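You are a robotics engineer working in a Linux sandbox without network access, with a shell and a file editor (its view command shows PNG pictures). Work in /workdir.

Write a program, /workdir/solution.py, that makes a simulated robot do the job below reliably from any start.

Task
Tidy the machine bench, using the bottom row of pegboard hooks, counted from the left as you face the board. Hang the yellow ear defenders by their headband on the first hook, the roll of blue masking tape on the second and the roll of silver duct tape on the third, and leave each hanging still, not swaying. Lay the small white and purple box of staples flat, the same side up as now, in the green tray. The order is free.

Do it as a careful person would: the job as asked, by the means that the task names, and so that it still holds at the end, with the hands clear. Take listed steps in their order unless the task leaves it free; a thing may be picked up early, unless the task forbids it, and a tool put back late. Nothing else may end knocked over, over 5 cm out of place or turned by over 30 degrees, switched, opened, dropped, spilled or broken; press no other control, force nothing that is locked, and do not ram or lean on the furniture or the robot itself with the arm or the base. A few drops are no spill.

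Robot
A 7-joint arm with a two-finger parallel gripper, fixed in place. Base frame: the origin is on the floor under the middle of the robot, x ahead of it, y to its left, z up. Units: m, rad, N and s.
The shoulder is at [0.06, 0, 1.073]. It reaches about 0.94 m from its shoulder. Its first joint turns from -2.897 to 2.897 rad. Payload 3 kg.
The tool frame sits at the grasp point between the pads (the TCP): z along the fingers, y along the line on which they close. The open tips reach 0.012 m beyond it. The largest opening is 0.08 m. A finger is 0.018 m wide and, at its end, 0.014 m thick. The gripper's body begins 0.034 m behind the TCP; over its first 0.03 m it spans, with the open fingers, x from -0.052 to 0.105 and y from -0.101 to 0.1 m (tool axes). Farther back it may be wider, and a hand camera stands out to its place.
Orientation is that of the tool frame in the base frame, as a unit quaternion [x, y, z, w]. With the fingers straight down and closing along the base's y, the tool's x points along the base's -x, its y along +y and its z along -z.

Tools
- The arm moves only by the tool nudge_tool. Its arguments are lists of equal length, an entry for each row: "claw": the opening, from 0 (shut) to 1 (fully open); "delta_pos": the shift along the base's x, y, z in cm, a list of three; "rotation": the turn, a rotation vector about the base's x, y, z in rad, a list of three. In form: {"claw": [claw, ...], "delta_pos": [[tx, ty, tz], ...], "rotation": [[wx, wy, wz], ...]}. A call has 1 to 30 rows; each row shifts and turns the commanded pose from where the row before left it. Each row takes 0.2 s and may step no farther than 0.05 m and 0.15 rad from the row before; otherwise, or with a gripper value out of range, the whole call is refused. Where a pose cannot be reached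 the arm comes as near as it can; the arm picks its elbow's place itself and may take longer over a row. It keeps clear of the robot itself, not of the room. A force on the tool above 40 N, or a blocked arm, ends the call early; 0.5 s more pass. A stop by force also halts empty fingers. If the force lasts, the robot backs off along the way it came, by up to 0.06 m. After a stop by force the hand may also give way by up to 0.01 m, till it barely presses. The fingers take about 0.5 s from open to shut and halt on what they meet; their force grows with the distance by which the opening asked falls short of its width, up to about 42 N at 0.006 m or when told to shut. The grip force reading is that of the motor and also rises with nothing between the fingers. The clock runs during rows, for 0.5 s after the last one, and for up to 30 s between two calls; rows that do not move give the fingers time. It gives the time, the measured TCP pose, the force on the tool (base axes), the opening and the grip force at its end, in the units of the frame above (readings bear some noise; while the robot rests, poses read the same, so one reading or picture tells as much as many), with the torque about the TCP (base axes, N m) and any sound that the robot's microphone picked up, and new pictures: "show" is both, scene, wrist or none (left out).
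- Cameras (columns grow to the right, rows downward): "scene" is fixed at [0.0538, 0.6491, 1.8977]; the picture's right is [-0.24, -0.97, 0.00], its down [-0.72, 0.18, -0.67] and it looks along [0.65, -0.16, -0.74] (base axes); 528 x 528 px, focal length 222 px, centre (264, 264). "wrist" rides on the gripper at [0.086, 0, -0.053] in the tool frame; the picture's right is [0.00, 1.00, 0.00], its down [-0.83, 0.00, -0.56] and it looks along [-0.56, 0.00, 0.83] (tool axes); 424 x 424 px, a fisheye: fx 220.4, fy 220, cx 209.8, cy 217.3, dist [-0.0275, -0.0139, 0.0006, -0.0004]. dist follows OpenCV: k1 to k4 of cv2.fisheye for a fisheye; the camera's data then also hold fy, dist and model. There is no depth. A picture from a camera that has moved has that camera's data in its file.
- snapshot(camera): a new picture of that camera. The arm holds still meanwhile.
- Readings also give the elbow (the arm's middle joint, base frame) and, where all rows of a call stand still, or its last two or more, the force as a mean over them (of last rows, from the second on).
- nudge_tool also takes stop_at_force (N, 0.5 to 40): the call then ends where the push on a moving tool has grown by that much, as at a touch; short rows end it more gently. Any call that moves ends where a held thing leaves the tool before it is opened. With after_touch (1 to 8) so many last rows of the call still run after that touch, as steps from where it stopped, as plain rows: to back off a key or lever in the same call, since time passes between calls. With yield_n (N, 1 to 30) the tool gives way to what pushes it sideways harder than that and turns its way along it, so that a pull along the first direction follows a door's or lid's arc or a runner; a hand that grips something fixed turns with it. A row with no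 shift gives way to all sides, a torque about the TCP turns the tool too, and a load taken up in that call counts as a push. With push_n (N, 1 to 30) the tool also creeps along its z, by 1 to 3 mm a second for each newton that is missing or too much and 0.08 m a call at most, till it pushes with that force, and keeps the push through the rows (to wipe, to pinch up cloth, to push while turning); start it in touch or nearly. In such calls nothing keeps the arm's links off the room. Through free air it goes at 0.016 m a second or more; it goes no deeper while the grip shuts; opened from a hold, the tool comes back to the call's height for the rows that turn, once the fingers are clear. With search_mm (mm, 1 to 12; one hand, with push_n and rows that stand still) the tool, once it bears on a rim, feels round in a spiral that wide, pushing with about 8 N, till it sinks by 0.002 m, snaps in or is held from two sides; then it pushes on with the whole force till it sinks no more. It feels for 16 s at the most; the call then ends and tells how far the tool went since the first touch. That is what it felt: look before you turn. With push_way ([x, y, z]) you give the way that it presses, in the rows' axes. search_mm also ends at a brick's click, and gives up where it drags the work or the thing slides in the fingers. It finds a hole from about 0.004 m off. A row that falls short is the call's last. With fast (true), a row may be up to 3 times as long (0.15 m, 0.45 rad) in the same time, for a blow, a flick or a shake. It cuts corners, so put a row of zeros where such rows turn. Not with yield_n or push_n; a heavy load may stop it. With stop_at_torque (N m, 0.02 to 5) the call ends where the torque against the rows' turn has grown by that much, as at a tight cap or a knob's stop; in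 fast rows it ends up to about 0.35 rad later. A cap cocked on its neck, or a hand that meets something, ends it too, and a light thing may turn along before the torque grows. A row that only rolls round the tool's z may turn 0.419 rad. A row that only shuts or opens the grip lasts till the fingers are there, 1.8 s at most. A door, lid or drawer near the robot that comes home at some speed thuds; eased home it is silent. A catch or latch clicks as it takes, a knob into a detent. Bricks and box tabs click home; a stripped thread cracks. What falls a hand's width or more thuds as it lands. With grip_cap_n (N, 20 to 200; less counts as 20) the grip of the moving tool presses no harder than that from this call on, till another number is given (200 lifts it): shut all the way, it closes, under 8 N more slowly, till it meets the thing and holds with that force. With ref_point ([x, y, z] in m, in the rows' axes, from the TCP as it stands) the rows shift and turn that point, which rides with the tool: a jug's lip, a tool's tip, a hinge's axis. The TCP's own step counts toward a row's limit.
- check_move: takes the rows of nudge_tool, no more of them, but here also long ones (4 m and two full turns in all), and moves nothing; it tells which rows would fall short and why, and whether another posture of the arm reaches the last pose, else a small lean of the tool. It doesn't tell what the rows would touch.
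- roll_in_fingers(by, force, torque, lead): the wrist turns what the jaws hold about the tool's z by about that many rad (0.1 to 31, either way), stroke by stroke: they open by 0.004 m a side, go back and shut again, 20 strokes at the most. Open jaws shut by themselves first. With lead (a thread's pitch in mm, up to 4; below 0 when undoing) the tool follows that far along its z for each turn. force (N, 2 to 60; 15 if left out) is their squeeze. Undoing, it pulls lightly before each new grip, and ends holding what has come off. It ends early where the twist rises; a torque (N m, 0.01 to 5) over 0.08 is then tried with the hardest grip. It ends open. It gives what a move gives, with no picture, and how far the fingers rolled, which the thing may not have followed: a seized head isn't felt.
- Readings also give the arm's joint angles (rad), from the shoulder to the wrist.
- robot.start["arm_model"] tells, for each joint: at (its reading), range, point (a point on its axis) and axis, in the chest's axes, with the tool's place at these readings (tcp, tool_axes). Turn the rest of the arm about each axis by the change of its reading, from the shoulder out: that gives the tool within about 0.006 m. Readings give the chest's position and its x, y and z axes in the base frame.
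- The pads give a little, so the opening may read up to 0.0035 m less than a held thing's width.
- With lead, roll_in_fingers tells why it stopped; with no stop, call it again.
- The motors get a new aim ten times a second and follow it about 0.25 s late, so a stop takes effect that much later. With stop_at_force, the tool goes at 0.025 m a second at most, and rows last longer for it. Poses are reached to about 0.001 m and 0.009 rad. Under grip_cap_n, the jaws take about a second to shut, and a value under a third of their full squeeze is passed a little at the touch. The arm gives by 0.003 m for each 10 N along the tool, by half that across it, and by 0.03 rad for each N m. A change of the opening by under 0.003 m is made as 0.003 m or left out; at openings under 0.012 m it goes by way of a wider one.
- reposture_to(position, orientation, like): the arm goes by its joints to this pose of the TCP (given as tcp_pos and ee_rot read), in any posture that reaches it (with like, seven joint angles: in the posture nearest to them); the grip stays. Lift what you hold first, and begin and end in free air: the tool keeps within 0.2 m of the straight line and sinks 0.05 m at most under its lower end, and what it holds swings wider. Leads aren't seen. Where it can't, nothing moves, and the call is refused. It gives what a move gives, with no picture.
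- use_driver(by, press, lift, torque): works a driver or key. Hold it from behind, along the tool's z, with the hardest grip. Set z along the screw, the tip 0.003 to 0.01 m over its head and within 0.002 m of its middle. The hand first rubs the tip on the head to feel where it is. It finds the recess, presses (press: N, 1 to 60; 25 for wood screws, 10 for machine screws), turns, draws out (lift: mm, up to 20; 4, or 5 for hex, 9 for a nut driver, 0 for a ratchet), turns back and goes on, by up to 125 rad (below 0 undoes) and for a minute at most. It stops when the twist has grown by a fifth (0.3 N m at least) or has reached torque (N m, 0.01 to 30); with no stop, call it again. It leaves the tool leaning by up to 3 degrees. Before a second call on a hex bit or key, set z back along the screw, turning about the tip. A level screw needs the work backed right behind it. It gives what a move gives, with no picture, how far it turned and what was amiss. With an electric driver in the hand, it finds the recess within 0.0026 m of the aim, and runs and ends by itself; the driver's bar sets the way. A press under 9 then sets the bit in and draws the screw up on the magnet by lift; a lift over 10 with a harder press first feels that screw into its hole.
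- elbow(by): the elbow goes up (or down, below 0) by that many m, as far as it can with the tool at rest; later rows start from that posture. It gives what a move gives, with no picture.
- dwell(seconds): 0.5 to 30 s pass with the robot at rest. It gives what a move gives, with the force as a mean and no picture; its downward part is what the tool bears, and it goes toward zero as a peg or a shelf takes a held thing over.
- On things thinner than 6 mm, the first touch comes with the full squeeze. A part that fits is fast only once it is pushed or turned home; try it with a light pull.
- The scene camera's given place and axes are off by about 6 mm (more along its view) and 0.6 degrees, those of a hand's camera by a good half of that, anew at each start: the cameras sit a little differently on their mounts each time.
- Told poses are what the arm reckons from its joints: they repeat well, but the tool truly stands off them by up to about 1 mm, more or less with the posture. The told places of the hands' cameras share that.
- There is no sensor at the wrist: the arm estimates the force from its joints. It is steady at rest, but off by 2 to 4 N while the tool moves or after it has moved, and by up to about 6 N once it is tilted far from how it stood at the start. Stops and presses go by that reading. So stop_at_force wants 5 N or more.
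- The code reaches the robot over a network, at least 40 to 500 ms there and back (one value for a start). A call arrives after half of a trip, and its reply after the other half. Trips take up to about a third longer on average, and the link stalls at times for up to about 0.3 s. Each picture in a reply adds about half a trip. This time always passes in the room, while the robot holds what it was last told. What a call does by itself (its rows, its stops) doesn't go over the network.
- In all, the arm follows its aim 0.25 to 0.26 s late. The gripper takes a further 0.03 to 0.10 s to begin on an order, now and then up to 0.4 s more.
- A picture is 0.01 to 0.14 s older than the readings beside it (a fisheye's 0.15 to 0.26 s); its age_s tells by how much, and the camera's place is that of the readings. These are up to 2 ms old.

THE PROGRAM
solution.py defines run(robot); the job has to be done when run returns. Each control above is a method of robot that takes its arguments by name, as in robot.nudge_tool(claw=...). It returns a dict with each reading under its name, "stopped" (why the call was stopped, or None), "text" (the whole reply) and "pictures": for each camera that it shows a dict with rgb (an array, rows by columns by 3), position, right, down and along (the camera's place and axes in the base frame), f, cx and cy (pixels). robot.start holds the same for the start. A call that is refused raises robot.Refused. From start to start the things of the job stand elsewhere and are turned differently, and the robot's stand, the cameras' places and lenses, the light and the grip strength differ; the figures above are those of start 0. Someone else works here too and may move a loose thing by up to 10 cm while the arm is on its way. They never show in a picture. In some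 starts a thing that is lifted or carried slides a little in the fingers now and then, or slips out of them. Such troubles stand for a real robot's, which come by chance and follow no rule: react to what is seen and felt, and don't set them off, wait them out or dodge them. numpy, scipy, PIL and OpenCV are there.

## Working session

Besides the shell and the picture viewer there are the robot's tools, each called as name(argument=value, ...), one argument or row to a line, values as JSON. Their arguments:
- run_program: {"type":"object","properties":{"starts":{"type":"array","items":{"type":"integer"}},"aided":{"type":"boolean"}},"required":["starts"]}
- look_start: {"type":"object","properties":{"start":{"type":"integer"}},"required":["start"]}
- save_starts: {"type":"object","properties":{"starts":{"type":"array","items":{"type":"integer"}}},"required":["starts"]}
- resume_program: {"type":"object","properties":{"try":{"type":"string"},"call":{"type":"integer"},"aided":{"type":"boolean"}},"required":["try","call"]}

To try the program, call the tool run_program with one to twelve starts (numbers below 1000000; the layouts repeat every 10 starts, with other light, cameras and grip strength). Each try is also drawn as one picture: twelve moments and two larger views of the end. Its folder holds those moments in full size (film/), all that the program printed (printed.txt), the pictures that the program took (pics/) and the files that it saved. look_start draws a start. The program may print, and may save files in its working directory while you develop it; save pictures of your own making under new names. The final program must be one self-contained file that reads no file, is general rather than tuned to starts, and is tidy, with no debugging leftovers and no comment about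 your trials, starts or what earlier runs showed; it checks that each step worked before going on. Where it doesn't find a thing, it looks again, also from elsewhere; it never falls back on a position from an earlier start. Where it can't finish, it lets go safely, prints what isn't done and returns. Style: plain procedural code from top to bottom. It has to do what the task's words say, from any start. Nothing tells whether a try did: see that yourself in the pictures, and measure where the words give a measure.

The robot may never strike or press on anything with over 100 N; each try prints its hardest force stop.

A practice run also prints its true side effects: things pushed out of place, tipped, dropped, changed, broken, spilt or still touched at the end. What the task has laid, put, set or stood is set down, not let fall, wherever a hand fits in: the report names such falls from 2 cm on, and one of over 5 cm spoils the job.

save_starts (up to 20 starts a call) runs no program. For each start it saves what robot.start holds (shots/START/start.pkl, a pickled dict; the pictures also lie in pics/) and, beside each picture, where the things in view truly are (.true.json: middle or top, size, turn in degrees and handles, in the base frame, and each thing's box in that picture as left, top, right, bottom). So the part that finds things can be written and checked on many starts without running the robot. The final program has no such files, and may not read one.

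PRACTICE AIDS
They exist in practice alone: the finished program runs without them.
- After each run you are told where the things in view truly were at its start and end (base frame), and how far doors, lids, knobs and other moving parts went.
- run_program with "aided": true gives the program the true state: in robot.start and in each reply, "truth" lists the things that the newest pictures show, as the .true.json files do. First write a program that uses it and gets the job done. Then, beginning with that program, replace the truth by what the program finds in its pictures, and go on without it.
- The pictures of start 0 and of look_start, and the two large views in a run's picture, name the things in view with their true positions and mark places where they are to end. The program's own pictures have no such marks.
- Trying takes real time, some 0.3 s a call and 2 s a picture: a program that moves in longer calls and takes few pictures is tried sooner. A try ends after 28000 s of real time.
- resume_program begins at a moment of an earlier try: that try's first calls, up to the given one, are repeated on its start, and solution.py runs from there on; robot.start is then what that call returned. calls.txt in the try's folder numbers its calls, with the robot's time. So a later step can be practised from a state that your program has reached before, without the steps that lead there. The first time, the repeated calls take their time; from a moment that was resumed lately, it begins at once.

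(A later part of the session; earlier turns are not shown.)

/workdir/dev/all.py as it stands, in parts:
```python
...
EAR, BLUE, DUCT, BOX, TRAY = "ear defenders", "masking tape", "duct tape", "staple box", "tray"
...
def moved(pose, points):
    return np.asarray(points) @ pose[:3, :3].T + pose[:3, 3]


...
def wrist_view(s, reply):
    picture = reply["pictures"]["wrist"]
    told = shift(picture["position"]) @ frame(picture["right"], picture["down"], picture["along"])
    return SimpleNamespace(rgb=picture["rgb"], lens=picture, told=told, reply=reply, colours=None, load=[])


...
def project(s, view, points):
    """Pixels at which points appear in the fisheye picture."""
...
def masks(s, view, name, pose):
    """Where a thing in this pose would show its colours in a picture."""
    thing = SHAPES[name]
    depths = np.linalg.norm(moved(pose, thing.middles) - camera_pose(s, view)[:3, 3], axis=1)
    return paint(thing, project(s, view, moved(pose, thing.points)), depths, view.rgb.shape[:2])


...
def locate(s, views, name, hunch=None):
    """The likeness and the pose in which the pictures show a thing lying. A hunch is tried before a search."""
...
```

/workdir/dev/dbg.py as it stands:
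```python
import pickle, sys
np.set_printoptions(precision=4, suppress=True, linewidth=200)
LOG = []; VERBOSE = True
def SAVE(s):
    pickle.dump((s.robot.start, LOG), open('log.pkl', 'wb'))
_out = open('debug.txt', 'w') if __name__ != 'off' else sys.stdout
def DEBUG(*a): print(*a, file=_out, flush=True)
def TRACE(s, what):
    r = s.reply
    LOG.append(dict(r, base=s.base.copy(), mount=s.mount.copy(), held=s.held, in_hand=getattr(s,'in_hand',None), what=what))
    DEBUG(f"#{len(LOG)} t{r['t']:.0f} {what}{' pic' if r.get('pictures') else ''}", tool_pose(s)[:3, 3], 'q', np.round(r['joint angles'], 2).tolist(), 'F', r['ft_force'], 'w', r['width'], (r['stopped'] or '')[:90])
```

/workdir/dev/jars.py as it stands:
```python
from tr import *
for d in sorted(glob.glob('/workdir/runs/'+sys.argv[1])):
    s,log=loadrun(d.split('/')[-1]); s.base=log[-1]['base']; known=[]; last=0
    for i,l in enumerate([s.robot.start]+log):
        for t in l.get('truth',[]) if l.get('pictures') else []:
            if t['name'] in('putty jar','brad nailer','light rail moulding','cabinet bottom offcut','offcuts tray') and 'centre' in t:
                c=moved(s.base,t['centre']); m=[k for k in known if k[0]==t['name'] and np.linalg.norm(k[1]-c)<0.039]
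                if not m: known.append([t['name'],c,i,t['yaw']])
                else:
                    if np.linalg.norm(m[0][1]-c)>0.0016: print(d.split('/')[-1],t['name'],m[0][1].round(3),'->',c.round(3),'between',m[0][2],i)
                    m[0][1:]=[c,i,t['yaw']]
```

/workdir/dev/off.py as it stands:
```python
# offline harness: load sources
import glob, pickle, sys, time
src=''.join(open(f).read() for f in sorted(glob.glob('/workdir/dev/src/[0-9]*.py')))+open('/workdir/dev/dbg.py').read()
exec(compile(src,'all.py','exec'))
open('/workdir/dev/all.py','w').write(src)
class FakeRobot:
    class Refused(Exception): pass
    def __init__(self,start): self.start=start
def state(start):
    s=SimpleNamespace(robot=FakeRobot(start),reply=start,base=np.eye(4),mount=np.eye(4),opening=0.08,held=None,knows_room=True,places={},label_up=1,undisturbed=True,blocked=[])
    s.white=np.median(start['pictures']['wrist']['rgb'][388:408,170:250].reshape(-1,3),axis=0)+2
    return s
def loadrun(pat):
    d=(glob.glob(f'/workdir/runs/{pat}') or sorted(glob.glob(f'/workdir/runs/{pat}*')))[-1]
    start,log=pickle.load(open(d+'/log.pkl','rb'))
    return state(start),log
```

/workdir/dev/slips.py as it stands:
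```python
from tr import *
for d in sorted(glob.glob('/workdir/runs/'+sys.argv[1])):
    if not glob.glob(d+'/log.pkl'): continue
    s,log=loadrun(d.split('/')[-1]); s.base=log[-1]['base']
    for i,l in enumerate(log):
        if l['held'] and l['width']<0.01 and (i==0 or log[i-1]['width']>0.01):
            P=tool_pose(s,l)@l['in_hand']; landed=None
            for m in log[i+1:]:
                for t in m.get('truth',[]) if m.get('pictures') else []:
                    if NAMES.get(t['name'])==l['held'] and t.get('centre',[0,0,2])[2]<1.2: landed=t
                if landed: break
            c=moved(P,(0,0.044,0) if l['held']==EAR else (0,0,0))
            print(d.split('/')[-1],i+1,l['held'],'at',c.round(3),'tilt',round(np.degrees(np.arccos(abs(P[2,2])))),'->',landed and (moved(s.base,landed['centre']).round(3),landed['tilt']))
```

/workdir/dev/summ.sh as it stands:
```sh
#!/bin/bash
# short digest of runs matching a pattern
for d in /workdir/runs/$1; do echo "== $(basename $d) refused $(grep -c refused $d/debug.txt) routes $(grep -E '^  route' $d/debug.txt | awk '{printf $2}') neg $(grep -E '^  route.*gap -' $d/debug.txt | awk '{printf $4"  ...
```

run_program(
  starts=[22,25,27,31,33,34,36,40],
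  aided=true,
)

```text
start 22: the program ran to its end; ended at 292 s after 116 calls; force stops 0; side effects: none; picture: runs/017_start22/film.png
truly, at the start (base frame, m): ear defenders middle [0.516, 0.332, 0.921], turned 45.0 degrees; bottom left pegboard hook top [0.324, 0.845, 1.503], turned -45.0 degrees; masking tape middle [0.233, 0.378, 0.892], turned 72.0 degrees; bottom second pegboard hook top [0.516, 0.677, 1.502], turned -45.0 degrees; duct tape middle [0.301, 0.12, 0.904], turned -157.0 degrees; bottom third pegboard hook top [0.665, 0.504, 1.503], turned -45.0 degrees; staple box middle [0.378, 0.277, 0.892], turned -13.0 degrees; offcuts tray inside top [0.537, 0.014, 0.928], turned 135.0 degrees; borer feed lever middle [0.721, -0.062, 1.324], turned to -0.0 degrees (shut 0.0, open 60.0); borer quill middle [0.711, 0.046, 1.114], slid to -0.0 (shut 0.0, open 0.05); borer spindle middle [0.711, 0.046, 1.018], turned to 0.0 degrees (shut 0.0, open 360.0); offcuts tray middle [0.537, 0.014, 0.96], turned 135.0 degrees
truly, at the end (base frame, m): ear defenders middle [0.319, 0.847, 1.418], turned -47.0 degrees; bottom left pegboard hook top [0.324, 0.845, 1.503], turned -45.0 degrees; masking tape middle [0.516, 0.678, 1.465], turned 145.0 degrees; bottom second pegboard hook top [0.516, 0.677, 1.502], turned -45.0 degrees; duct tape middle [0.666, 0.504, 1.465], turned 141.0 degrees; bottom third pegboard hook top [0.665, 0.504, 1.503], turned -45.0 degrees; putty jar middle [0.473, 0.684, 1.335], turned -51.0 degrees; putty jar middle [0.531, 0.627, 1.335], turned -49.0 degrees; putty jar middle [0.413, 0.744, 1.335], turned -46.0 degrees; putty jar middle [0.588, 0.57, 1.335], turned -44.0 degrees; masking tape middle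 [0.612, 0.594, 1.669], turned 124.0 degrees; masking tape middle [0.343, 0.864, 1.668], turned 125.0 degrees
truly, parts that move: borer feed lever turns from 0 (shut) to 60 (open) degrees: -0 at the start, -0 to -0 on the way, -0 at the end; borer quill slides from 0 (shut) to 50 (open) mm: -0 at the start, -0 to -0 on the way, -0 at the end; borer spindle turns from 0 (shut) to 360 (open) degrees: 0 at the start, 0 to 0 on the way, 0 at the end; borer switch turns from -24 (shut) to 24 (open) degrees: -24 at the start, -24 to -24 on the way, -24 at the end; nailer contact tip slides from 0 (shut) to 6 (open) mm: -0 at the start, -0 to -0 on the way, -0 at the end; nailer trigger slides from 0 (shut) to 8 (open) mm: -0 at the start, -0 to -0 on the way, -0 at the end
All is done.

start 25: the program ran to its end; ended at 1027 s after 381 calls; force stops 1, the hardest at 40 N; side effects: none; picture: runs/017_start25/film.png
truly, at the start (base frame, m): ear defenders middle [0.613, 0.433, 0.921], turned -12.0 degrees; bottom left pegboard hook top [0.36, 0.81, 1.503], turned -45.0 degrees; masking tape middle [0.205, 0.288, 0.892], turned -9.0 degrees; bottom second pegboard hook top [0.551, 0.642, 1.502], turned -45.0 degrees; duct tape middle [0.371, 0.199, 0.904], turned 39.0 degrees; bottom third pegboard hook top [0.701, 0.468, 1.503], turned -45.0 degrees; staple box middle [0.375, 0.445, 0.892], turned -37.0 degrees; offcuts tray inside top [0.573, -0.021, 0.928], turned 135.0 degrees; borer switch middle [0.704, -0.032, 1.236], turned to -24.0 degrees (shut -24.0, open 24.0); borer feed lever middle [0.756, -0.097, 1.324], turned to -0.0 degrees (shut 0.0, open 60.0); borer quill middle [0.746, 0.011, 1.114], slid to -0.0 (shut 0.0, open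 0.05); borer spindle middle [0.746, 0.011, 1.018], turned to 0.0 degrees (shut 0.0, open 360.0); offcuts tray middle [0.573, -0.021, 0.96], turned 135.0 degrees
truly, at the end (base frame, m): ear defenders middle [0.692, 0.442, 0.943], turned -93.0 degrees; bottom left pegboard hook top [0.36, 0.81, 1.503], turned -45.0 degrees; masking tape middle [0.55, 0.641, 1.465], turned 133.0 degrees; bottom second pegboard hook top [0.551, 0.642, 1.502], turned -45.0 degrees; duct tape middle [0.702, 0.47, 1.465], turned 98.0 degrees; bottom third pegboard hook top [0.701, 0.468, 1.503], turned -45.0 degrees; staple box middle [0.553, -0.016, 0.94], turned 63.0 degrees; offcuts tray inside top [0.573, -0.021, 0.928], turned 135.0 degrees; borer quill middle [0.746, 0.011, 1.114], slid to -0.0 (shut 0.0, open 0.05); borer spindle middle [0.746, 0.011, 1.018], turned to 0.0 degrees (shut 0.0, open 360.0); hinge borer cord middle [0.977, 0.156, 1.11]; putty jar middle [0.566, 0.592, 1.335], turned -49.0 degrees; masking tape middle [0.899, 0.307, 1.465], turned 124.0 degrees; offcuts tray middle [0.573, -0.021, 0.96], turned 135.0 degrees; borer feed lever middle [0.756, -0.097, 1.324], turned to -0.0 degrees (shut 0.0, open 60.0); putty jar middle [0.509, 0.649, 1.335], turned -51.0 degrees
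truly, parts that move: borer switch turns from -24 (shut) to 24 (open) degrees: -24 at the start, -24 to -24 on the way, -24 at the end; borer feed lever turns from 0 (shut) to 60 (open) degrees: -0 at the start, -0 to -0 on the way, -0 at the end; borer quill slides from 0 (shut) to 50 (open) mm: -0 at the start, -0 to -0 on the way, -0 at the end; borer spindle turns from 0 (shut) to 360 (open) degrees: 0 at the start, 0 to 0 on the way, 0 at the end; nailer contact tip slides from 0 (shut) to 6 (open) mm: -0 at the start, -0 to -0 on the way, -0 at the end; nailer trigger slides from 0 (shut) to 8 (open) mm: -0 at the start, -0 to -0 on the way, -0 at the end
Trouble: the ear defenders slipped out of the fingers.
Trouble: the ear defenders slipped out of the fingers.
Trouble: there is no room for the hand.
Trouble: the duct tape slipped out of the fingers.
Trouble: there is no room for the hand.
Trouble: there is no room for the hand.
Trouble: there is no room for the hand.
Trouble: there is no room for the hand.
Trouble: there is no room for the hand.
Trouble: there is no room for the hand.
Trouble: there is no room for the hand.
Trouble: there is no room for the hand.
Trouble: there is no room for the hand.
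Not done: ear defenders.

start 27: the program ran to its end; ended at 323 s after 118 calls; force stops 0; side effects: none; picture: runs/017_start27/film.png
truly, at the start (base frame, m): ear defenders middle [0.578, 0.308, 0.921], turned 46.0 degrees; bottom left pegboard hook top [0.36, 0.81, 1.503], turned -45.0 degrees; masking tape middle [0.177, 0.268, 0.892], turned -67.0 degrees; bottom second pegboard hook top [0.551, 0.642, 1.502], turned -45.0 degrees; duct tape middle [0.291, 0.117, 0.904], turned -171.0 degrees; bottom third pegboard hook top [0.701, 0.468, 1.503], turned -45.0 degrees; staple box middle [0.253, 0.569, 0.892], turned -57.0 degrees; offcuts tray inside top [0.573, -0.021, 0.928], turned 135.0 degrees; borer switch middle [0.704, -0.032, 1.236], turned to -24.0 degrees (shut -24.0, open 24.0); borer feed lever middle [0.756, -0.097, 1.324], turned to -0.0 degrees (shut 0.0, open 60.0); borer quill middle [0.746, 0.011, 1.114], slid to -0.0 (shut 0.0, open 0.05); borer spindle middle [0.746, 0.011, 1.018], turned to 0.0 degrees (shut 0.0, open 360.0); offcuts tray middle [0.573, -0.021, 0.96], turned 135.0 degrees
truly, at the end (base frame, m): ear defenders middle [0.353, 0.801, 1.419], turned -38.0 degrees; bottom left pegboard hook top [0.36, 0.81, 1.503], turned -45.0 degrees; masking tape middle [0.551, 0.643, 1.465], turned -37.0 degrees; bottom second pegboard hook top [0.551, 0.642, 1.502], turned -45.0 degrees; duct tape middle [0.702, 0.47, 1.465], turned -51.0 degrees; bottom third pegboard hook top [0.701, 0.468, 1.503], turned -45.0 degrees; putty jar middle [0.509, 0.649, 1.335], turned -51.0 degrees; putty jar middle [0.566, 0.592, 1.335], turned -49.0 degrees; putty jar middle [0.449, 0.708, 1.335], turned -46.0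 degrees; putty jar middle [0.624, 0.535, 1.335], turned -44.0 degrees; masking tape middle [0.647, 0.558, 1.669], turned 124.0 degrees; masking tape middle [0.379, 0.829, 1.668], turned 125.0 degrees
truly, parts that move: borer switch turns from -24 (shut) to 24 (open) degrees: -24 at the start, -24 to -24 on the way, -24 at the end; borer feed lever turns from 0 (shut) to 60 (open) degrees: -0 at the start, -0 to -0 on the way, -0 at the end; borer quill slides from 0 (shut) to 50 (open) mm: -0 at the start, -0 to -0 on the way, -0 at the end; borer spindle turns from 0 (shut) to 360 (open) degrees: 0 at the start, 0 to 0 on the way, 0 at the end; nailer contact tip slides from 0 (shut) to 6 (open) mm: -0 at the start, -0 to -0 on the way, -0 at the end; nailer trigger slides from 0 (shut) to 8 (open) mm: -0 at the start, -0 to -0 on the way, -0 at the end
All is done.

start 31: the program ran to its end; ended at 572 s after 203 calls; force stops 0; side effects: none; picture: runs/017_start31/film.png
truly, at the start (base frame, m): ear defenders middle [0.723, -0.243, 0.921], turned 35.0 degrees; bottom left pegboard hook top [0.877, 0.268, 1.503], turned -90.0 degrees; masking tape middle [0.455, -0.027, 0.892], turned -56.0 degrees; bottom second pegboard hook top [0.893, 0.014, 1.502], turned -90.0 degrees; duct tape middle [0.396, -0.196, 0.904], turned -16.0 degrees; bottom third pegboard hook top [0.877, -0.214, 1.503], turned -90.0 degrees; staple box middle [0.62, 0.027, 0.892], turned 85.0 degrees; offcuts tray inside top [0.44, -0.47, 0.928], turned 90.0 degrees; putty jar middle [0.869, -0.032, 1.335], turned -94.0 degrees; putty jar middle [0.869, -0.113, 1.335], turned -89.0 degrees; putty jar middle [0.868, 0.049, 1.335], turned -96.0 degrees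; putty jar middle [0.868, 0.134, 1.335], turned -91.0 degrees
truly, at the end (base frame, m): ear defenders middle [0.886, 0.266, 1.418], turned 80.0 degrees; bottom left pegboard hook top [0.877, 0.268, 1.503], turned -90.0 degrees; masking tape middle [0.897, 0.014, 1.463], turned 89.0 degrees; bottom second pegboard hook top [0.893, 0.014, 1.502], turned -90.0 degrees; duct tape middle [0.878, -0.214, 1.466], turned 89.0 degrees; bottom third pegboard hook top [0.877, -0.214, 1.503], turned -90.0 degrees; staple box middle [0.429, -0.452, 0.94], turned 17.0 degrees; offcuts tray inside top [0.44, -0.47, 0.928], turned 90.0 degrees; putty jar middle [0.868, 0.049, 1.335], turned -96.0 degrees; putty jar middle [0.869, -0.032, 1.335], turned -94.0 degrees; putty jar middle [0.868, 0.134, 1.335], turned -91.0 degrees; putty jar middle [0.869, -0.113, 1.335], turned -89.0 degrees; masking tape middle [0.903, -0.113, 1.669], turned 79.0 degrees; masking tape middle [0.904, 0.268, 1.668], turned 80.0 degrees
truly, parts that move: borer switch turns from -24 (shut) to 24 (open) degrees: -24 at the start, -24 to -24 on the way, -24 at the end; borer quill slides from 0 (shut) to 50 (open) mm: -0 at the start, -0 to -0 on the way, -0 at the end; borer spindle turns from 0 (shut) to 360 (open) degrees: 0 at the start, 0 to 0 on the way, 0 at the end; nailer contact tip slides from 0 (shut) to 6 (open) mm: -0 at the start, -0 to -0 on the way, -0 at the end; nailer trigger slides from 0 (shut) to 8 (open) mm: -0 at the start, -0 to -0 on the way, -0 at the end; borer feed lever turns from 0 (shut) to 60 (open) degrees: -0 at the start, -0 to -0 on the way, -0 at the end
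Trouble: the ear defenders slipped out of the fingers.
Trouble: the ear defenders slipped out of the fingers.
Trouble: the ear defenders slipped out of the fingers.
Trouble: the duct tape slipped out of the fingers.
Trouble: the ear defenders slipped out of the fingers.
All is done.

start 33: the program ran to its end; ended at 318 s after 112 calls; force stops 0; side effects: none; picture: runs/017_start33/film.png
truly, at the start (base frame, m): ear defenders middle [0.59, 0.27, 0.921], turned -116.0 degrees; bottom left pegboard hook top [0.36, 0.81, 1.503], turned -45.0 degrees; masking tape middle [0.231, 0.293, 0.892], turned 16.0 degrees; bottom second pegboard hook top [0.551, 0.642, 1.502], turned -45.0 degrees; duct tape middle [0.353, 0.162, 0.904], turned -144.0 degrees; bottom third pegboard hook top [0.701, 0.468, 1.503], turned -45.0 degrees; staple box middle [0.359, 0.452, 0.892], turned -90.0 degrees; offcuts tray inside top [0.573, -0.021, 0.928], turned 135.0 degrees; borer switch middle [0.704, -0.032, 1.236], turned to -24.0 degrees (shut -24.0, open 24.0); borer feed lever middle [0.756, -0.097, 1.324], turned to -0.0 degrees (shut 0.0, open 60.0); borer quill middle [0.746, 0.011, 1.114], slid to -0.0 (shut 0.0, open 0.05); borer spindle middle [0.746, 0.011, 1.018], turned to 0.0 degrees (shut 0.0, open 360.0); offcuts tray middle [0.573, -0.021, 0.96], turned 135.0 degrees
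truly, at the end (base frame, m): ear defenders middle [0.353, 0.805, 1.418], turned -39.0 degrees; bottom left pegboard hook top [0.36, 0.81, 1.503], turned -45.0 degrees; masking tape middle [0.551, 0.642, 1.464], turned 136.0 degrees; bottom second pegboard hook top [0.551, 0.642, 1.502], turned -45.0 degrees; duct tape middle [0.704, 0.471, 1.465], turned -47.0 degrees; bottom third pegboard hook top [0.701, 0.468, 1.503], turned -45.0 degrees; staple box middle [0.569, 0.0, 0.94], turned -118.0 degrees; offcuts tray inside top [0.573, -0.021, 0.928], turned 135.0 degrees; putty jar middle [0.509, 0.649, 1.335], turned -51.0 degrees; putty jar middle [0.566, 0.592, 1.335], turned -49.0 degrees; putty jar middle [0.449, 0.708, 1.335], turned -46.0 degrees; putty jar middle [0.624, 0.535, 1.335], turned -44.0 degrees; masking tape middle [0.647, 0.558, 1.669], turned 124.0 degrees; masking tape middle [0.379, 0.829, 1.668], turned 125.0 degrees
truly, parts that move: borer switch turns from -24 (shut) to 24 (open) degrees: -24 at the start, -24 to -24 on the way, -24 at the end; borer feed lever turns from 0 (shut) to 60 (open) degrees: -0 at the start, -0 to -0 on the way, -0 at the end; borer quill slides from 0 (shut) to 50 (open) mm: -0 at the start, -0 to -0 on the way, -0 at the end; borer spindle turns from 0 (shut) to 360 (open) degrees: 0 at the start, 0 to 0 on the way, 0 at the end; nailer contact tip slides from 0 (shut) to 6 (open) mm: -0 at the start, -0 to -0 on the way, -0 at the end; nailer trigger slides from 0 (shut) to 8 (open) mm: -0 at the start, -0 to -0 on the way, -0 at the end
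All is done.

start 34: the program ran to its end; ended at 269 s after 112 calls; force stops 0; side effects: none; picture: runs/017_start34/film.png
truly, at the start (base frame, m): ear defenders middle [0.661, -0.095, 0.921], turned 82.0 degrees; bottom left pegboard hook top [0.827, 0.418, 1.503], turned -90.0 degrees; masking tape middle [0.331, 0.151, 0.892], turned 11.0 degrees; bottom second pegboard hook top [0.843, 0.164, 1.502], turned -90.0 degrees; duct tape middle [0.414, -0.065, 0.904], turned 55.0 degrees; bottom third pegboard hook top [0.827, -0.064, 1.503], turned -90.0 degrees; staple box middle [0.8, 0.073, 0.892], turned 170.0 degrees; offcuts tray inside top [0.39, -0.32, 0.928], turned 90.0 degrees; putty jar middle [0.819, 0.037, 1.335], turned -89.0 degrees; putty jar middle [0.819, 0.118, 1.335], turned -94.0 degrees; putty jar middle [0.818, 0.199, 1.335], turned -96.0 degrees; putty jar middle [0.818, 0.284, 1.335], turned -91.0 degrees
truly, at the end (base frame, m): ear defenders middle [0.817, 0.423, 1.418], turned -94.0 degrees; bottom left pegboard hook top [0.827, 0.418, 1.503], turned -90.0 degrees; masking tape middle [0.843, 0.165, 1.465], turned 91.0 degrees; bottom second pegboard hook top [0.843, 0.164, 1.502], turned -90.0 degrees; duct tape middle [0.828, -0.064, 1.465], turned 90.0 degrees; bottom third pegboard hook top [0.827, -0.064, 1.503], turned -90.0 degrees; staple box middle [0.413, -0.303, 0.94], turned -180.0 degrees; offcuts tray inside top [0.39, -0.32, 0.928], turned 90.0 degrees; putty jar middle [0.818, 0.199, 1.335], turned -96.0 degrees; putty jar middle [0.819, 0.118, 1.335], turned -94.0 degrees; putty jar middle [0.818, 0.284, 1.335], turned -91.0 degrees; putty jar middle [0.819, 0.037, 1.335], turned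 -89.0 degrees; masking tape middle [0.853, 0.037, 1.669], turned 79.0 degrees; masking tape middle [0.854, 0.418, 1.668], turned 80.0 degrees
truly, parts that move: borer switch turns from -24 (shut) to 24 (open) degrees: -24 at the start, -24 to -24 on the way, -24 at the end; borer quill slides from 0 (shut) to 50 (open) mm: -0 at the start, -0 to -0 on the way, -0 at the end; borer spindle turns from 0 (shut) to 360 (open) degrees: 0 at the start, 0 to 0 on the way, 0 at the end; nailer contact tip slides from 0 (shut) to 6 (open) mm: -0 at the start, -0 to -0 on the way, -0 at the end; nailer trigger slides from 0 (shut) to 8 (open) mm: -0 at the start, -0 to -0 on the way, -0 at the end; borer feed lever turns from 0 (shut) to 60 (open) degrees: -0 at the start, -0 to -0 on the way, -0 at the end
All is done.

start 36: the program ran to its end; ended at 331 s after 131 calls; force stops 0; side effects: none; picture: runs/017_start36/film.png
truly, at the start (base frame, m): ear defenders middle [0.595, 0.44, 0.921], turned 6.0 degrees; bottom left pegboard hook top [0.36, 0.81, 1.503], turned -45.0 degrees; masking tape middle [0.175, 0.248, 0.892], turned -103.0 degrees; bottom second pegboard hook top [0.551, 0.642, 1.502], turned -45.0 degrees; duct tape middle [0.355, 0.186, 0.904], turned 45.0 degrees; bottom third pegboard hook top [0.701, 0.468, 1.503], turned -45.0 degrees; staple box middle [0.447, 0.264, 0.892], turned -31.0 degrees; offcuts tray inside top [0.573, -0.021, 0.928], turned 135.0 degrees; borer quill middle [0.746, 0.011, 1.114], slid to -0.0 (shut 0.0, open 0.05); borer spindle middle [0.746, 0.011, 1.018], turned to 0.0 degrees (shut 0.0, open 360.0); offcuts tray middle [0.573, -0.021, 0.96], turned 135.0 degrees; masking tape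 middle [0.899, 0.307, 1.465], turned 124.0 degrees; putty jar middle [0.624, 0.535, 1.335], turned -44.0 degrees
truly, at the end (base frame, m): ear defenders middle [0.355, 0.802, 1.419], turned -37.0 degrees; bottom left pegboard hook top [0.36, 0.81, 1.503], turned -45.0 degrees; masking tape middle [0.552, 0.643, 1.464], turned -43.0 degrees; bottom second pegboard hook top [0.551, 0.642, 1.502], turned -45.0 degrees; duct tape middle [0.701, 0.469, 1.466], turned 132.0 degrees; bottom third pegboard hook top [0.701, 0.468, 1.503], turned -45.0 degrees; putty jar middle [0.509, 0.649, 1.335], turned -51.0 degrees; putty jar middle [0.566, 0.592, 1.335], turned -49.0 degrees; putty jar middle [0.449, 0.708, 1.335], turned -46.0 degrees; putty jar middle [0.624, 0.535, 1.335], turned -44.0 degrees; masking tape middle [0.647, 0.558, 1.669], turned 124.0 degrees; masking tape middle [0.379, 0.829, 1.668], turned 125.0 degrees
truly, parts that move: borer quill slides from 0 (shut) to 50 (open) mm: -0 at the start, -0 to -0 on the way, -0 at the end; borer spindle turns from 0 (shut) to 360 (open) degrees: 0 at the start, 0 to 0 on the way, 0 at the end; borer switch turns from -24 (shut) to 24 (open) degrees: -24 at the start, -24 to -24 on the way, -24 at the end; borer feed lever turns from 0 (shut) to 60 (open) degrees: -0 at the start, -0 to -0 on the way, -0 at the end; nailer contact tip slides from 0 (shut) to 6 (open) mm: -0 at the start, -0 to -0 on the way, -0 at the end; nailer trigger slides from 0 (shut) to 8 (open) mm: -0 at the start, -0 to -0 on the way, -0 at the end
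All is done.

start 40: the program ran to its end; ended at 294 s after 116 calls; force stops 0; side effects: none; picture: runs/017_start40/film.png
truly, at the start (base frame, m): ear defenders middle [0.629, 0.322, 0.921], turned 141.0 degrees; bottom left pegboard hook top [0.36, 0.81, 1.503], turned -45.0 degrees; masking tape middle [0.383, 0.39, 0.892], turned 108.0 degrees; bottom second pegboard hook top [0.551, 0.642, 1.502], turned -45.0 degrees; duct tape middle [0.351, 0.17, 0.904], turned 33.0 degrees; bottom third pegboard hook top [0.701, 0.468, 1.503], turned -45.0 degrees; staple box middle [0.499, 0.197, 0.892], turned 133.0 degrees; offcuts tray inside top [0.573, -0.021, 0.928], turned 135.0 degrees; borer switch middle [0.704, -0.032, 1.236], turned to -24.0 degrees (shut -24.0, open 24.0); borer feed lever middle [0.756, -0.097, 1.324], turned to -0.0 degrees (shut 0.0, open 60.0); borer quill middle [0.746, 0.011, 1.114], slid to -0.0 (shut 0.0, open 0.05); borer spindle middle [0.746, 0.011, 1.018], turned to 0.0 degrees (shut 0.0, open 360.0); offcuts tray middle [0.573, -0.021, 0.96], turned 135.0 degrees; masking tape middle [0.899, 0.307, 1.465], turned 124.0 degrees
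truly, at the end (base frame, m): ear defenders middle [0.352, 0.809, 1.418], turned -47.0 degrees; bottom left pegboard hook top [0.36, 0.81, 1.503], turned -45.0 degrees; masking tape middle [0.551, 0.643, 1.465], turned -46.0 degrees; bottom second pegboard hook top [0.551, 0.642, 1.502], turned -45.0 degrees; duct tape middle [0.701, 0.469, 1.466], turned 132.0 degrees; bottom third pegboard hook top [0.701, 0.468, 1.503], turned -45.0 degrees; staple box middle [0.569, -0.002, 0.94], turned -135.0 degrees; offcuts tray inside top [0.574, -0.023, 0.928], turned 134.0 degrees; putty jar middle [0.509, 0.649, 1.335], turned -51.0 degrees; putty jar middle [0.566, 0.592, 1.335], turned -49.0 degrees; putty jar middle [0.449, 0.708, 1.335], turned -46.0 degrees; putty jar middle [0.624, 0.535, 1.335], turned -44.0 degrees; masking tape middle [0.647, 0.558, 1.669], turned 124.0 degrees; masking tape middle [0.379, 0.829, 1.668], turned 125.0 degrees
truly, parts that move: borer switch turns from -24 (shut) to 24 (open) degrees: -24 at the start, -24 to -24 on the way, -24 at the end; borer feed lever turns from 0 (shut) to 60 (open) degrees: -0 at the start, -0 to -0 on the way, -0 at the end; borer quill slides from 0 (shut) to 50 (open) mm: -0 at the start, -0 to -0 on the way, -0 at the end; borer spindle turns from 0 (shut) to 360 (open) degrees: 0 at the start, 0 to 0 on the way, 0 at the end; nailer contact tip slides from 0 (shut) to 6 (open) mm: -0 at the start, -0 to -0 on the way, -0 at the end; nailer trigger slides from 0 (shut) to 8 (open) mm: -0 at the start, -0 to -0 on the way, -0 at the end
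All is done.
```

```bash
cd /workdir/runs; grep -v settle 017_start25/debug.txt | sed -n '40,125p' | cut -c1-150 | grep -v "pic \[" ; cd ../dev; ./summ.sh '017_*' 'seated|set down' 80; python slips.py '017_*'; python jars.py '017_*'
```

```text
  cheapest 2.87 tool x [ 0.8201  0.5366 -0.1987] z [-0.1662 -0.1088 -0.9801] at [-0.1767 -0.4997  0.9332]
  route 1 gap 0.002
#24 t69 reposture [-0.38, 0.31, 1.22, 1.78, -0.39, 1.45, -3.57] [-0.2739 -0.5001  1.1063] q [-0.39, 0.32, 1.24, 1.78, -0.4, 1.46, -3.56] F [0.9, 0.7, 
#25 t71 reposture [0.02, 0.43, 0.85, 1.59, -0.42, 1.46, -3.57] [-0.2201 -0.4999  1.0831] q [0.02, 0.43, 0.85, 1.59, -0.42, 1.46, -3.57] F [-0.3, 0.8, 
#26 t73 nudge [-0.2201 -0.5     1.083 ] q [0.02, 0.43, 0.85, 1.59, -0.42, 1.46, -3.57] F [-0.2, 0.4, -1.0] w 0.0621 
#28 t80 nudge [-0.167  -0.4933  0.9871] q [0.18, 0.68, 0.75, 1.45, -0.56, 1.38, -3.48] F [0.9, -1.4, -0.8] w 0.0621 
#30 t85 nudge [-0.1757 -0.4993  0.9334] q [0.16, 0.72, 0.73, 1.55, -0.6, 1.27, -3.46] F [0.3, -0.6, 0.6] w 0.0619 
#31 t86 nudge [-0.1757 -0.4999  0.9337] q [0.15, 0.72, 0.73, 1.54, -0.59, 1.27, -3.46] F [1.9, -1.8, 0.3] w 0.0507 
#32 t88 nudge [-0.1735 -0.4949  0.9999] q [0.15, 0.65, 0.77, 1.48, -0.54, 1.38, -3.48] F [-0.7, 0.1, -0.5] w 0.0 stopped in row 6: the held thing left
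TROUBLE the ear defenders slipped out of the fingers
#33 t90 nudge [-0.1688 -0.4917  1.03  ] q [0.17, 0.64, 0.77, 1.41, -0.52, 1.46, -3.5] F [-0.9, -0.5, -1.7] w 0.0 stopped in row 4: the force on the to
  route 0 gap 0.005
#34 t95 reposture [0.5, -0.34, 0.01, 2.14, -0.08, 1.61, -0.28] [-0.4597 -0.5605  1.17  ] q [0.48, -0.34, 0.02, 2.14, -0.07, 1.61, -0.28] F [-0.5, -0.8
  route 0 gap 0.11
#36 t99 reposture [1.08, -0.33, 0.0, 2.13, 0.08, 1.61, 0.29] [-0.4601 -0.2998  1.1699] q [1.05, -0.33, 0.04, 2.13, 0.09, 1.61, 0.29] F [0.2, -1.0, 0.2
  route 0 gap 0.025
#38 t103 reposture [1.02, 0.26, 0.03, 1.43, 0.06, 1.72, 0.27] [-0.2746 -0.2707  1.1699] q [1.01, 0.27, 0.04, 1.42, 0.06, 1.73, 0.27] F [-0.6, -0.6, -0
  route 0 gap 0.013
#40 t106 reposture [0.65, 0.21, -0.02, 1.5, -0.04, 1.71, -0.15] [-0.2753 -0.531   1.1695] q [0.72, 0.22, -0.1, 1.5, -0.02, 1.71, -0.17] F [0.8, -0.2, 
  label 3.07
  survey {'ear defenders': np.float32(0.71), 'duct tape': np.float32(0.87), 'masking tape': np.float32(0.83), 'staple box': np.float32(0.94), 'tray': 
  cheapest 3.24 tool x [ 0.7808  0.5924 -0.1987] z [-0.1583 -0.1201 -0.9801] at [-0.1618 -0.4842  0.9332]
  route 2 gap 0.005
#42 t121 reposture [0.68, 0.08, -0.04, 1.67, -0.04, 1.67, -0.15] [-0.3129 -0.5209  1.1713] q [0.73, 0.08, -0.09, 1.66, -0.04, 1.67, -0.15] F [0.1, -0.
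#43 t127 reposture [-0.42, 0.36, 1.32, 1.79, -0.45, 1.46, -3.57] [-0.2735 -0.4846  1.1062] q [-0.42, 0.36, 1.31, 1.79, -0.45, 1.46, -3.57] F [0.2, -0.
#44 t128 reposture [-0.05, 0.47, 0.98, 1.6, -0.49, 1.48, -3.57] [-0.2204 -0.4839  1.083 ] q [-0.05, 0.47, 0.98, 1.59, -0.48, 1.48, -3.57] F [-0.1, 0.1
#45 t130 nudge [-0.2204 -0.4843  1.0831] q [-0.05, 0.47, 0.98, 1.59, -0.49, 1.48, -3.57] F [-0.1, -0.1, -1.3] w 0.0619 
#47 t138 nudge [-0.1508 -0.4779  0.9872] q [0.18, 0.78, 0.84, 1.36, -0.65, 1.44, -3.52] F [-0.8, -0.6, -0.1] w 0.0619 
#49 t142 nudge [-0.1583 -0.4822  0.9336] q [0.15, 0.8, 0.81, 1.47, -0.69, 1.32, -3.48] F [-0.8, 0.8, 1.2] w 0.0617 
#50 t144 nudge [-0.1583 -0.4826  0.9333] q [0.15, 0.8, 0.81, 1.47, -0.69, 1.32, -3.48] F [0.1, 0.3, 0.5] w 0.0507 
#51 t147 nudge [-0.1857 -0.4789  1.0367] q [0.08, 0.61, 0.9, 1.5, -0.57, 1.44, -3.52] F [1.1, 0.1, -1.6] w 0.0 stopped in row 9: the held thing left t
TROUBLE the ear defenders slipped out of the fingers
#52 t149 nudge [-0.2203 -0.4718  1.0858] q [-0.02, 0.46, 0.96, 1.6, -0.48, 1.48, -3.55] F [1.3, -0.9, -0.8] w 0.0 
  route 0 gap 0.005
#53 t155 reposture [0.5, -0.34, 0.01, 2.14, -0.08, 1.61, -0.28] [-0.4601 -0.5596  1.1701] q [0.48, -0.34, 0.02, 2.14, -0.07, 1.61, -0.28] F [0.6, -1.2
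  route 0 gap 0.111
#55 t158 reposture [1.08, -0.33, 0.0, 2.13, 0.08, 1.61, 0.29] [-0.4601 -0.2995  1.1698] q [1.04, -0.34, 0.04, 2.13, 0.09, 1.61, 0.29] F [0.3, 0.2, -0.
  route 0 gap 0.025
#57 t162 reposture [1.02, 0.26, 0.03, 1.43, 0.06, 1.72, 0.27] [-0.2752 -0.2698  1.1702] q [1.0, 0.26, 0.05, 1.42, 0.06, 1.72, 0.27] F [-0.6, -1.2, 0.5
  route 0 gap 0.013
#59 t165 reposture [0.65, 0.21, -0.02, 1.5, -0.04, 1.71, -0.15] [-0.2753 -0.5307  1.1698] q [0.72, 0.21, -0.1, 1.5, -0.02, 1.71, -0.17] F [-1.0, -0.3,
  label 3.26
  survey {'ear defenders': np.float32(0.49), 'duct tape': np.float32(0.87), 'masking tape': np.float32(0.83), 'staple box': np.float32(0.94), 'tray': 
  route 0 gap 0.026
#61 t176 reposture [0.34, -0.06, 0.02, 1.82, -0.11, 1.63, -0.42] [-0.3998 -0.6596  1.1797] q [0.31, -0.06, 0.04, 1.83, -0.11, 1.63, -0.42] F [-0.7, -0
  route 1 gap 0.007
#63 t179 reposture [0.3, -0.26, 0.05, 2.07, -0.11, 1.58, -0.43] [-0.4589 -0.637   1.1672] q [0.31, -0.26, 0.04, 2.07, -0.11, 1.58, -0.43] F [0.0, -1.7
#64 t181 reposture [0.11, -0.28, 0.02, 2.14, -0.17, 1.5, -0.63] [-0.5199 -0.7201  1.1503] q [0.11, -0.28, 0.02, 2.14, -0.17, 1.5, -0.63] F [-0.3, -0.6
  route 0 gap -0.001
#66 t186 reposture [-0.06, -0.03, 0.01, 1.88, -0.21, 1.49, -0.79] [-0.5193 -0.8394  1.1498] q [0.04, -0.03, -0.08, 1.88, -0.21, 1.49, -0.79] F [-0.7, 
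  survey {'ear defenders': np.float32(0.49), 'duct tape': np.float32(0.87), 'masking tape': np.float32(0.83), 'staple box': np.float32(0.94), 'tray': 
  route 0 gap 0.005
#68 t195 reposture [0.26, -0.5, 0.03, 2.33, -0.12, 1.56, -0.48] [-0.5404 -0.6199  1.1499] q [0.26, -0.51, 0.04, 2.34, -0.12, 1.55, -0.48] F [-0.2, -0.
  route 0 gap 0.071
#70 t199 reposture [0.91, -0.58, -0.03, 2.43, 0.02, 1.56, 0.1] [-0.5195 -0.3997  1.13  ] q [0.89, -0.57, -0.0, 2.43, 0.02, 1.56, 0.1] F [0.1, 0.1, -0.
  route 0 gap 0.071
#72 t202 reposture [1.22, 0.07, -0.02, 1.79, 0.11, 1.54, 0.4] [-0.36   -0.1997  1.1297] q [1.13, 0.07, 0.07, 1.79, 0.11, 1.54, 0.4] F [1.4, -0.3, -0.1
  route 0 gap 0.004
#74 t206 reposture [0.81, 0.31, 0.04, 1.49, 0.01, 1.62, 0.06] [-0.2403 -0.3991  1.1195] q [0.8, 0.31, 0.05, 1.49, 0.0, 1.62, 0.06] F [0.5, -1.3, 0.6] 
  survey {'ear defenders': np.float32(0.66), 'duct tape': np.float32(0.87), 'masking tape': np.float32(0.83), 'staple box': np.float32(0.94), 'tray': 
TROUBLE there is no room for the hand
#76 t216 nudge [-0.2262 -0.4001  1.1676] q [0.79, 0.37, 0.06, 1.27, -0.0, 1.77, 0.07] F [0.4, -1.5, -0.6] w 0.0 
  route 0 gap 0.005
#77 t219 reposture [0.5, -0.34, 0.01, 2.14, -0.08, 1.61, -0.28] [-0.4606 -0.56    1.1699] q [0.49, -0.34, 0.01, 2.14, -0.07, 1.62, -0.28] F [0.0, 0.9,
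  route 0 gap 0.11
#79 t222 reposture [1.08, -0.33, 0.0, 2.13, 0.08, 1.61, 0.29] [-0.4598 -0.2996  1.17  ] q [1.05, -0.34, 0.04, 2.13, 0.09, 1.61, 0.29] F [0.8, 0.2, -0.
== 017_start22 refused 5 routes 000000000101010101 neg -0.001 -0.001 -0.005 
  seated [-0.0005 -0.0003  0.003 ]
  seated [-0.0002 -0.      0.003 ]
  seated [-0.0003 -0.0003  0.0003]
  set down True [ 0.0004 -0.0001  0.0001]
== 017_start25 refused 4 routes 000100001000020000010000000000100000000000100000010101110100001000000100000000000000000010000001000001000000100000100000010000010000001 neg -0.001 -0.001 -0.001 -0.012 -0.008 -0.008 -0.003 -0.001 -0.012 -0.008 -0.001 -0.012 -0.007 -0.001 -0.012 -0.008 -0.001 -0.012 -0.008 -0.001 -0.012 -0.008 
  seated [0.0001 0.0001 0.0034]
  seated [-0.0012 -0.0007  0.0013]
  set down True [ 0.0002 -0.0003  0.0006]
== 017_start27 refused 5 routes 000000000101011101 neg -0.001 -0.003 -0.004 
  seated [-0.0002 -0.0004  0.003 ]
  seated [ 0.0004 -0.0004  0.0029]
  seated [-0.0003 -0.0002  0.0011]
  set down True [-0.0006 -0.0004 -0.0001]
== 017_start31 refused 2 routes 0003000000000000000000000000010101010000010 neg -0.008 -0.008 -0.001 
  seated [ 0.0006 -0.0004  0.0022]
  seated [-0.0001  0.0001  0.0013]
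  set down True [0.0001 0.0003 0.0001]
  seated [ 0.0001 -0.0004  0.0026]
== 017_start33 refused 1 routes 000100000301010101 neg -0.001 -0.003 -0.001 
  seated [ 0.0003 -0.0008  0.0017]
  seated [0.0008 0.0003 0.0054]
  seated [-0.0002 -0.0002  0.0001]
  set down True [ 0.0002 -0.0007 -0.0008]
== 017_start34 refused 1 routes 000000000301011101 neg -0.001 -0.007 
  seated [-0.0001 -0.001   0.003 ]
  seated [0.0004 0.0007 0.0025]
  seated [-0.001  -0.0004  0.0009]
  set down True [ 0.0002 -0.0004  0.0016]
== 017_start36 refused 5 routes 0001000020201010101 neg -0.001 -0.008 -0.005 
  seated [-0.0005 -0.0006  0.0035]
  seated [-0.0006 -0.0007  0.0038]
  seated [-0.0004 -0.0009 -0.0005]
  set down True [0.0002 0.0005 0.0002]
== 017_start40 refused 3 routes 000100000301020001 neg -0.001 
  seated [-0.0004 -0.0005  0.0042]
  seated [0.     0.0007 0.0037]
  seated [-0.0004  0.0001  0.0019]
  set down True [ 0.0002 -0.0005  0.0002]
017_start25 32 ear defenders at [-0.136 -0.516  0.98 ] tilt 11 -> (array([-0.119, -0.501,  0.921]), 0)
017_start25 51 ear defenders at [-0.146 -0.497  1.017] tilt 12 -> (array([-0.075, -0.57 ,  0.943]), 90)
017_start25 107 duct tape at [-0.471 -0.516  1.038] tilt 0 -> (array([-0.472, -0.519,  0.904]), 0)
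017_start31 33 ear defenders at [-0.208 -0.581  0.999] tilt 12 -> (array([-0.215, -0.571,  0.921]), 0)
017_start31 50 ear defenders at [-0.221 -0.563  0.965] tilt 12 -> (array([-0.233, -0.556,  0.921]), 0)
017_start31 67 ear defenders at [-0.24  -0.549  0.987] tilt 12 -> (array([-0.229, -0.507,  0.921]), 0)
017_start31 84 duct tape at [-0.522 -0.54   0.994] tilt 0 -> (array([-0.54 , -0.509,  0.904]), 0)
017_start31 162 ear defenders at [-0.229 -0.508  1.063] tilt 12 -> (array([-0.481, -0.542,  0.905]), 160)
017_start40 offcuts tray [-0.486 -0.813  0.96 ] -> [-0.487 -0.815  0.96 ] between 96 101
```

View /workdir/runs/017_start25/film.png

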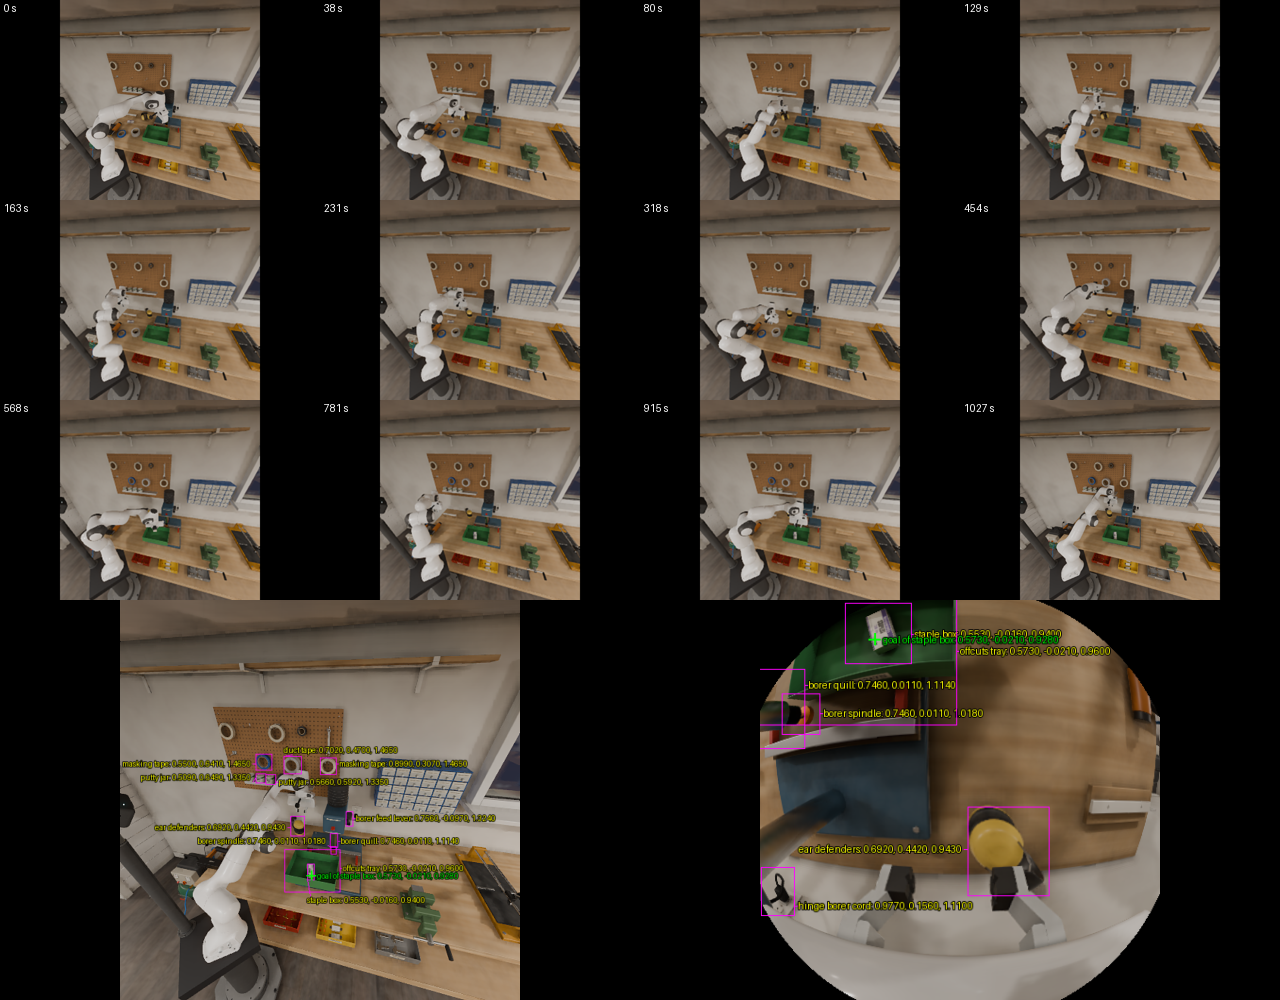

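```bash
cd /workdir/dev; cat > t35.py <<'EOF'
from tr import *
import off
s,log=loadrun('017_start25'); s.base=log[-1]['base']; s.mount=log[-1]['mount']
idx=[57,59,74]; idx2=[i for i,l in enumerate(log) if l.get('pictures') and 74<i<125][-3:]
for t in log[74]['truth']:
    if 'ear' in t['name']: print(t, moved(s.base,t['centre']), moved(s.base,t['handles'][0]))
views=[wrist_view(s,log[i]) for i in (68,70,72,74)]
sc,P=locate(s,views,EAR); print(sc,P)
ims=[]
for i in idx+idx2:
    v=wrist_view(s,log[i]); im=v.rgb.copy(); c=project(s,v,P[:3,3]).astype(int); im2=im.copy()
    for n,m in masks(s,v,EAR,P).items():
        cs,_=cv2.findContours(m,cv2.RETR_LIST,cv2.CHAIN_APPROX_NONE); cv2.drawContours(im2,cs,-1,(0,255,0),1)
    crop=lambda a: cv2.resize(cv2.getRectSubPix(a,(140,140),(float(c[0]),float(c[1]))),(210,210),interpolation=cv2.INTER_CUBIC)
    ims.append(np.vstack([crop(im),crop(im2)]))
cv2.imwrite('z.png',np.hstack(ims)[...,::-1])
EOF
python t35.py
```

```text
{'name': 'ear defenders', 'centre': [0.692, 0.442, 0.943], 'size': [0.126, 0.191, 0.082], 'yaw': -93.0, 'tilt': 90, 'foot_top_z': [0.88, 1.006], 'handles': [[0.686, 0.535, 0.943]]} [-0.0751 -0.57    0.943 ] [-0.0135 -0.5001  0.943 ]
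  settle ear defenders [-0.0472 -0.6645  0.9215] z [0.02 0.2  0.98] -0.1 0.27
  settle ear defenders [-0.1127 -0.5984  0.94  ] z [ 0.73 -0.69  0.  ] -0.76 0.66
0.6574294 [[ 0.      0.6884  0.7254 -0.1127]
 [-0.      0.7254 -0.6884 -0.5984]
 [-1.      0.      0.      0.94  ]
 [ 0.      0.      0.      1.    ]]
```

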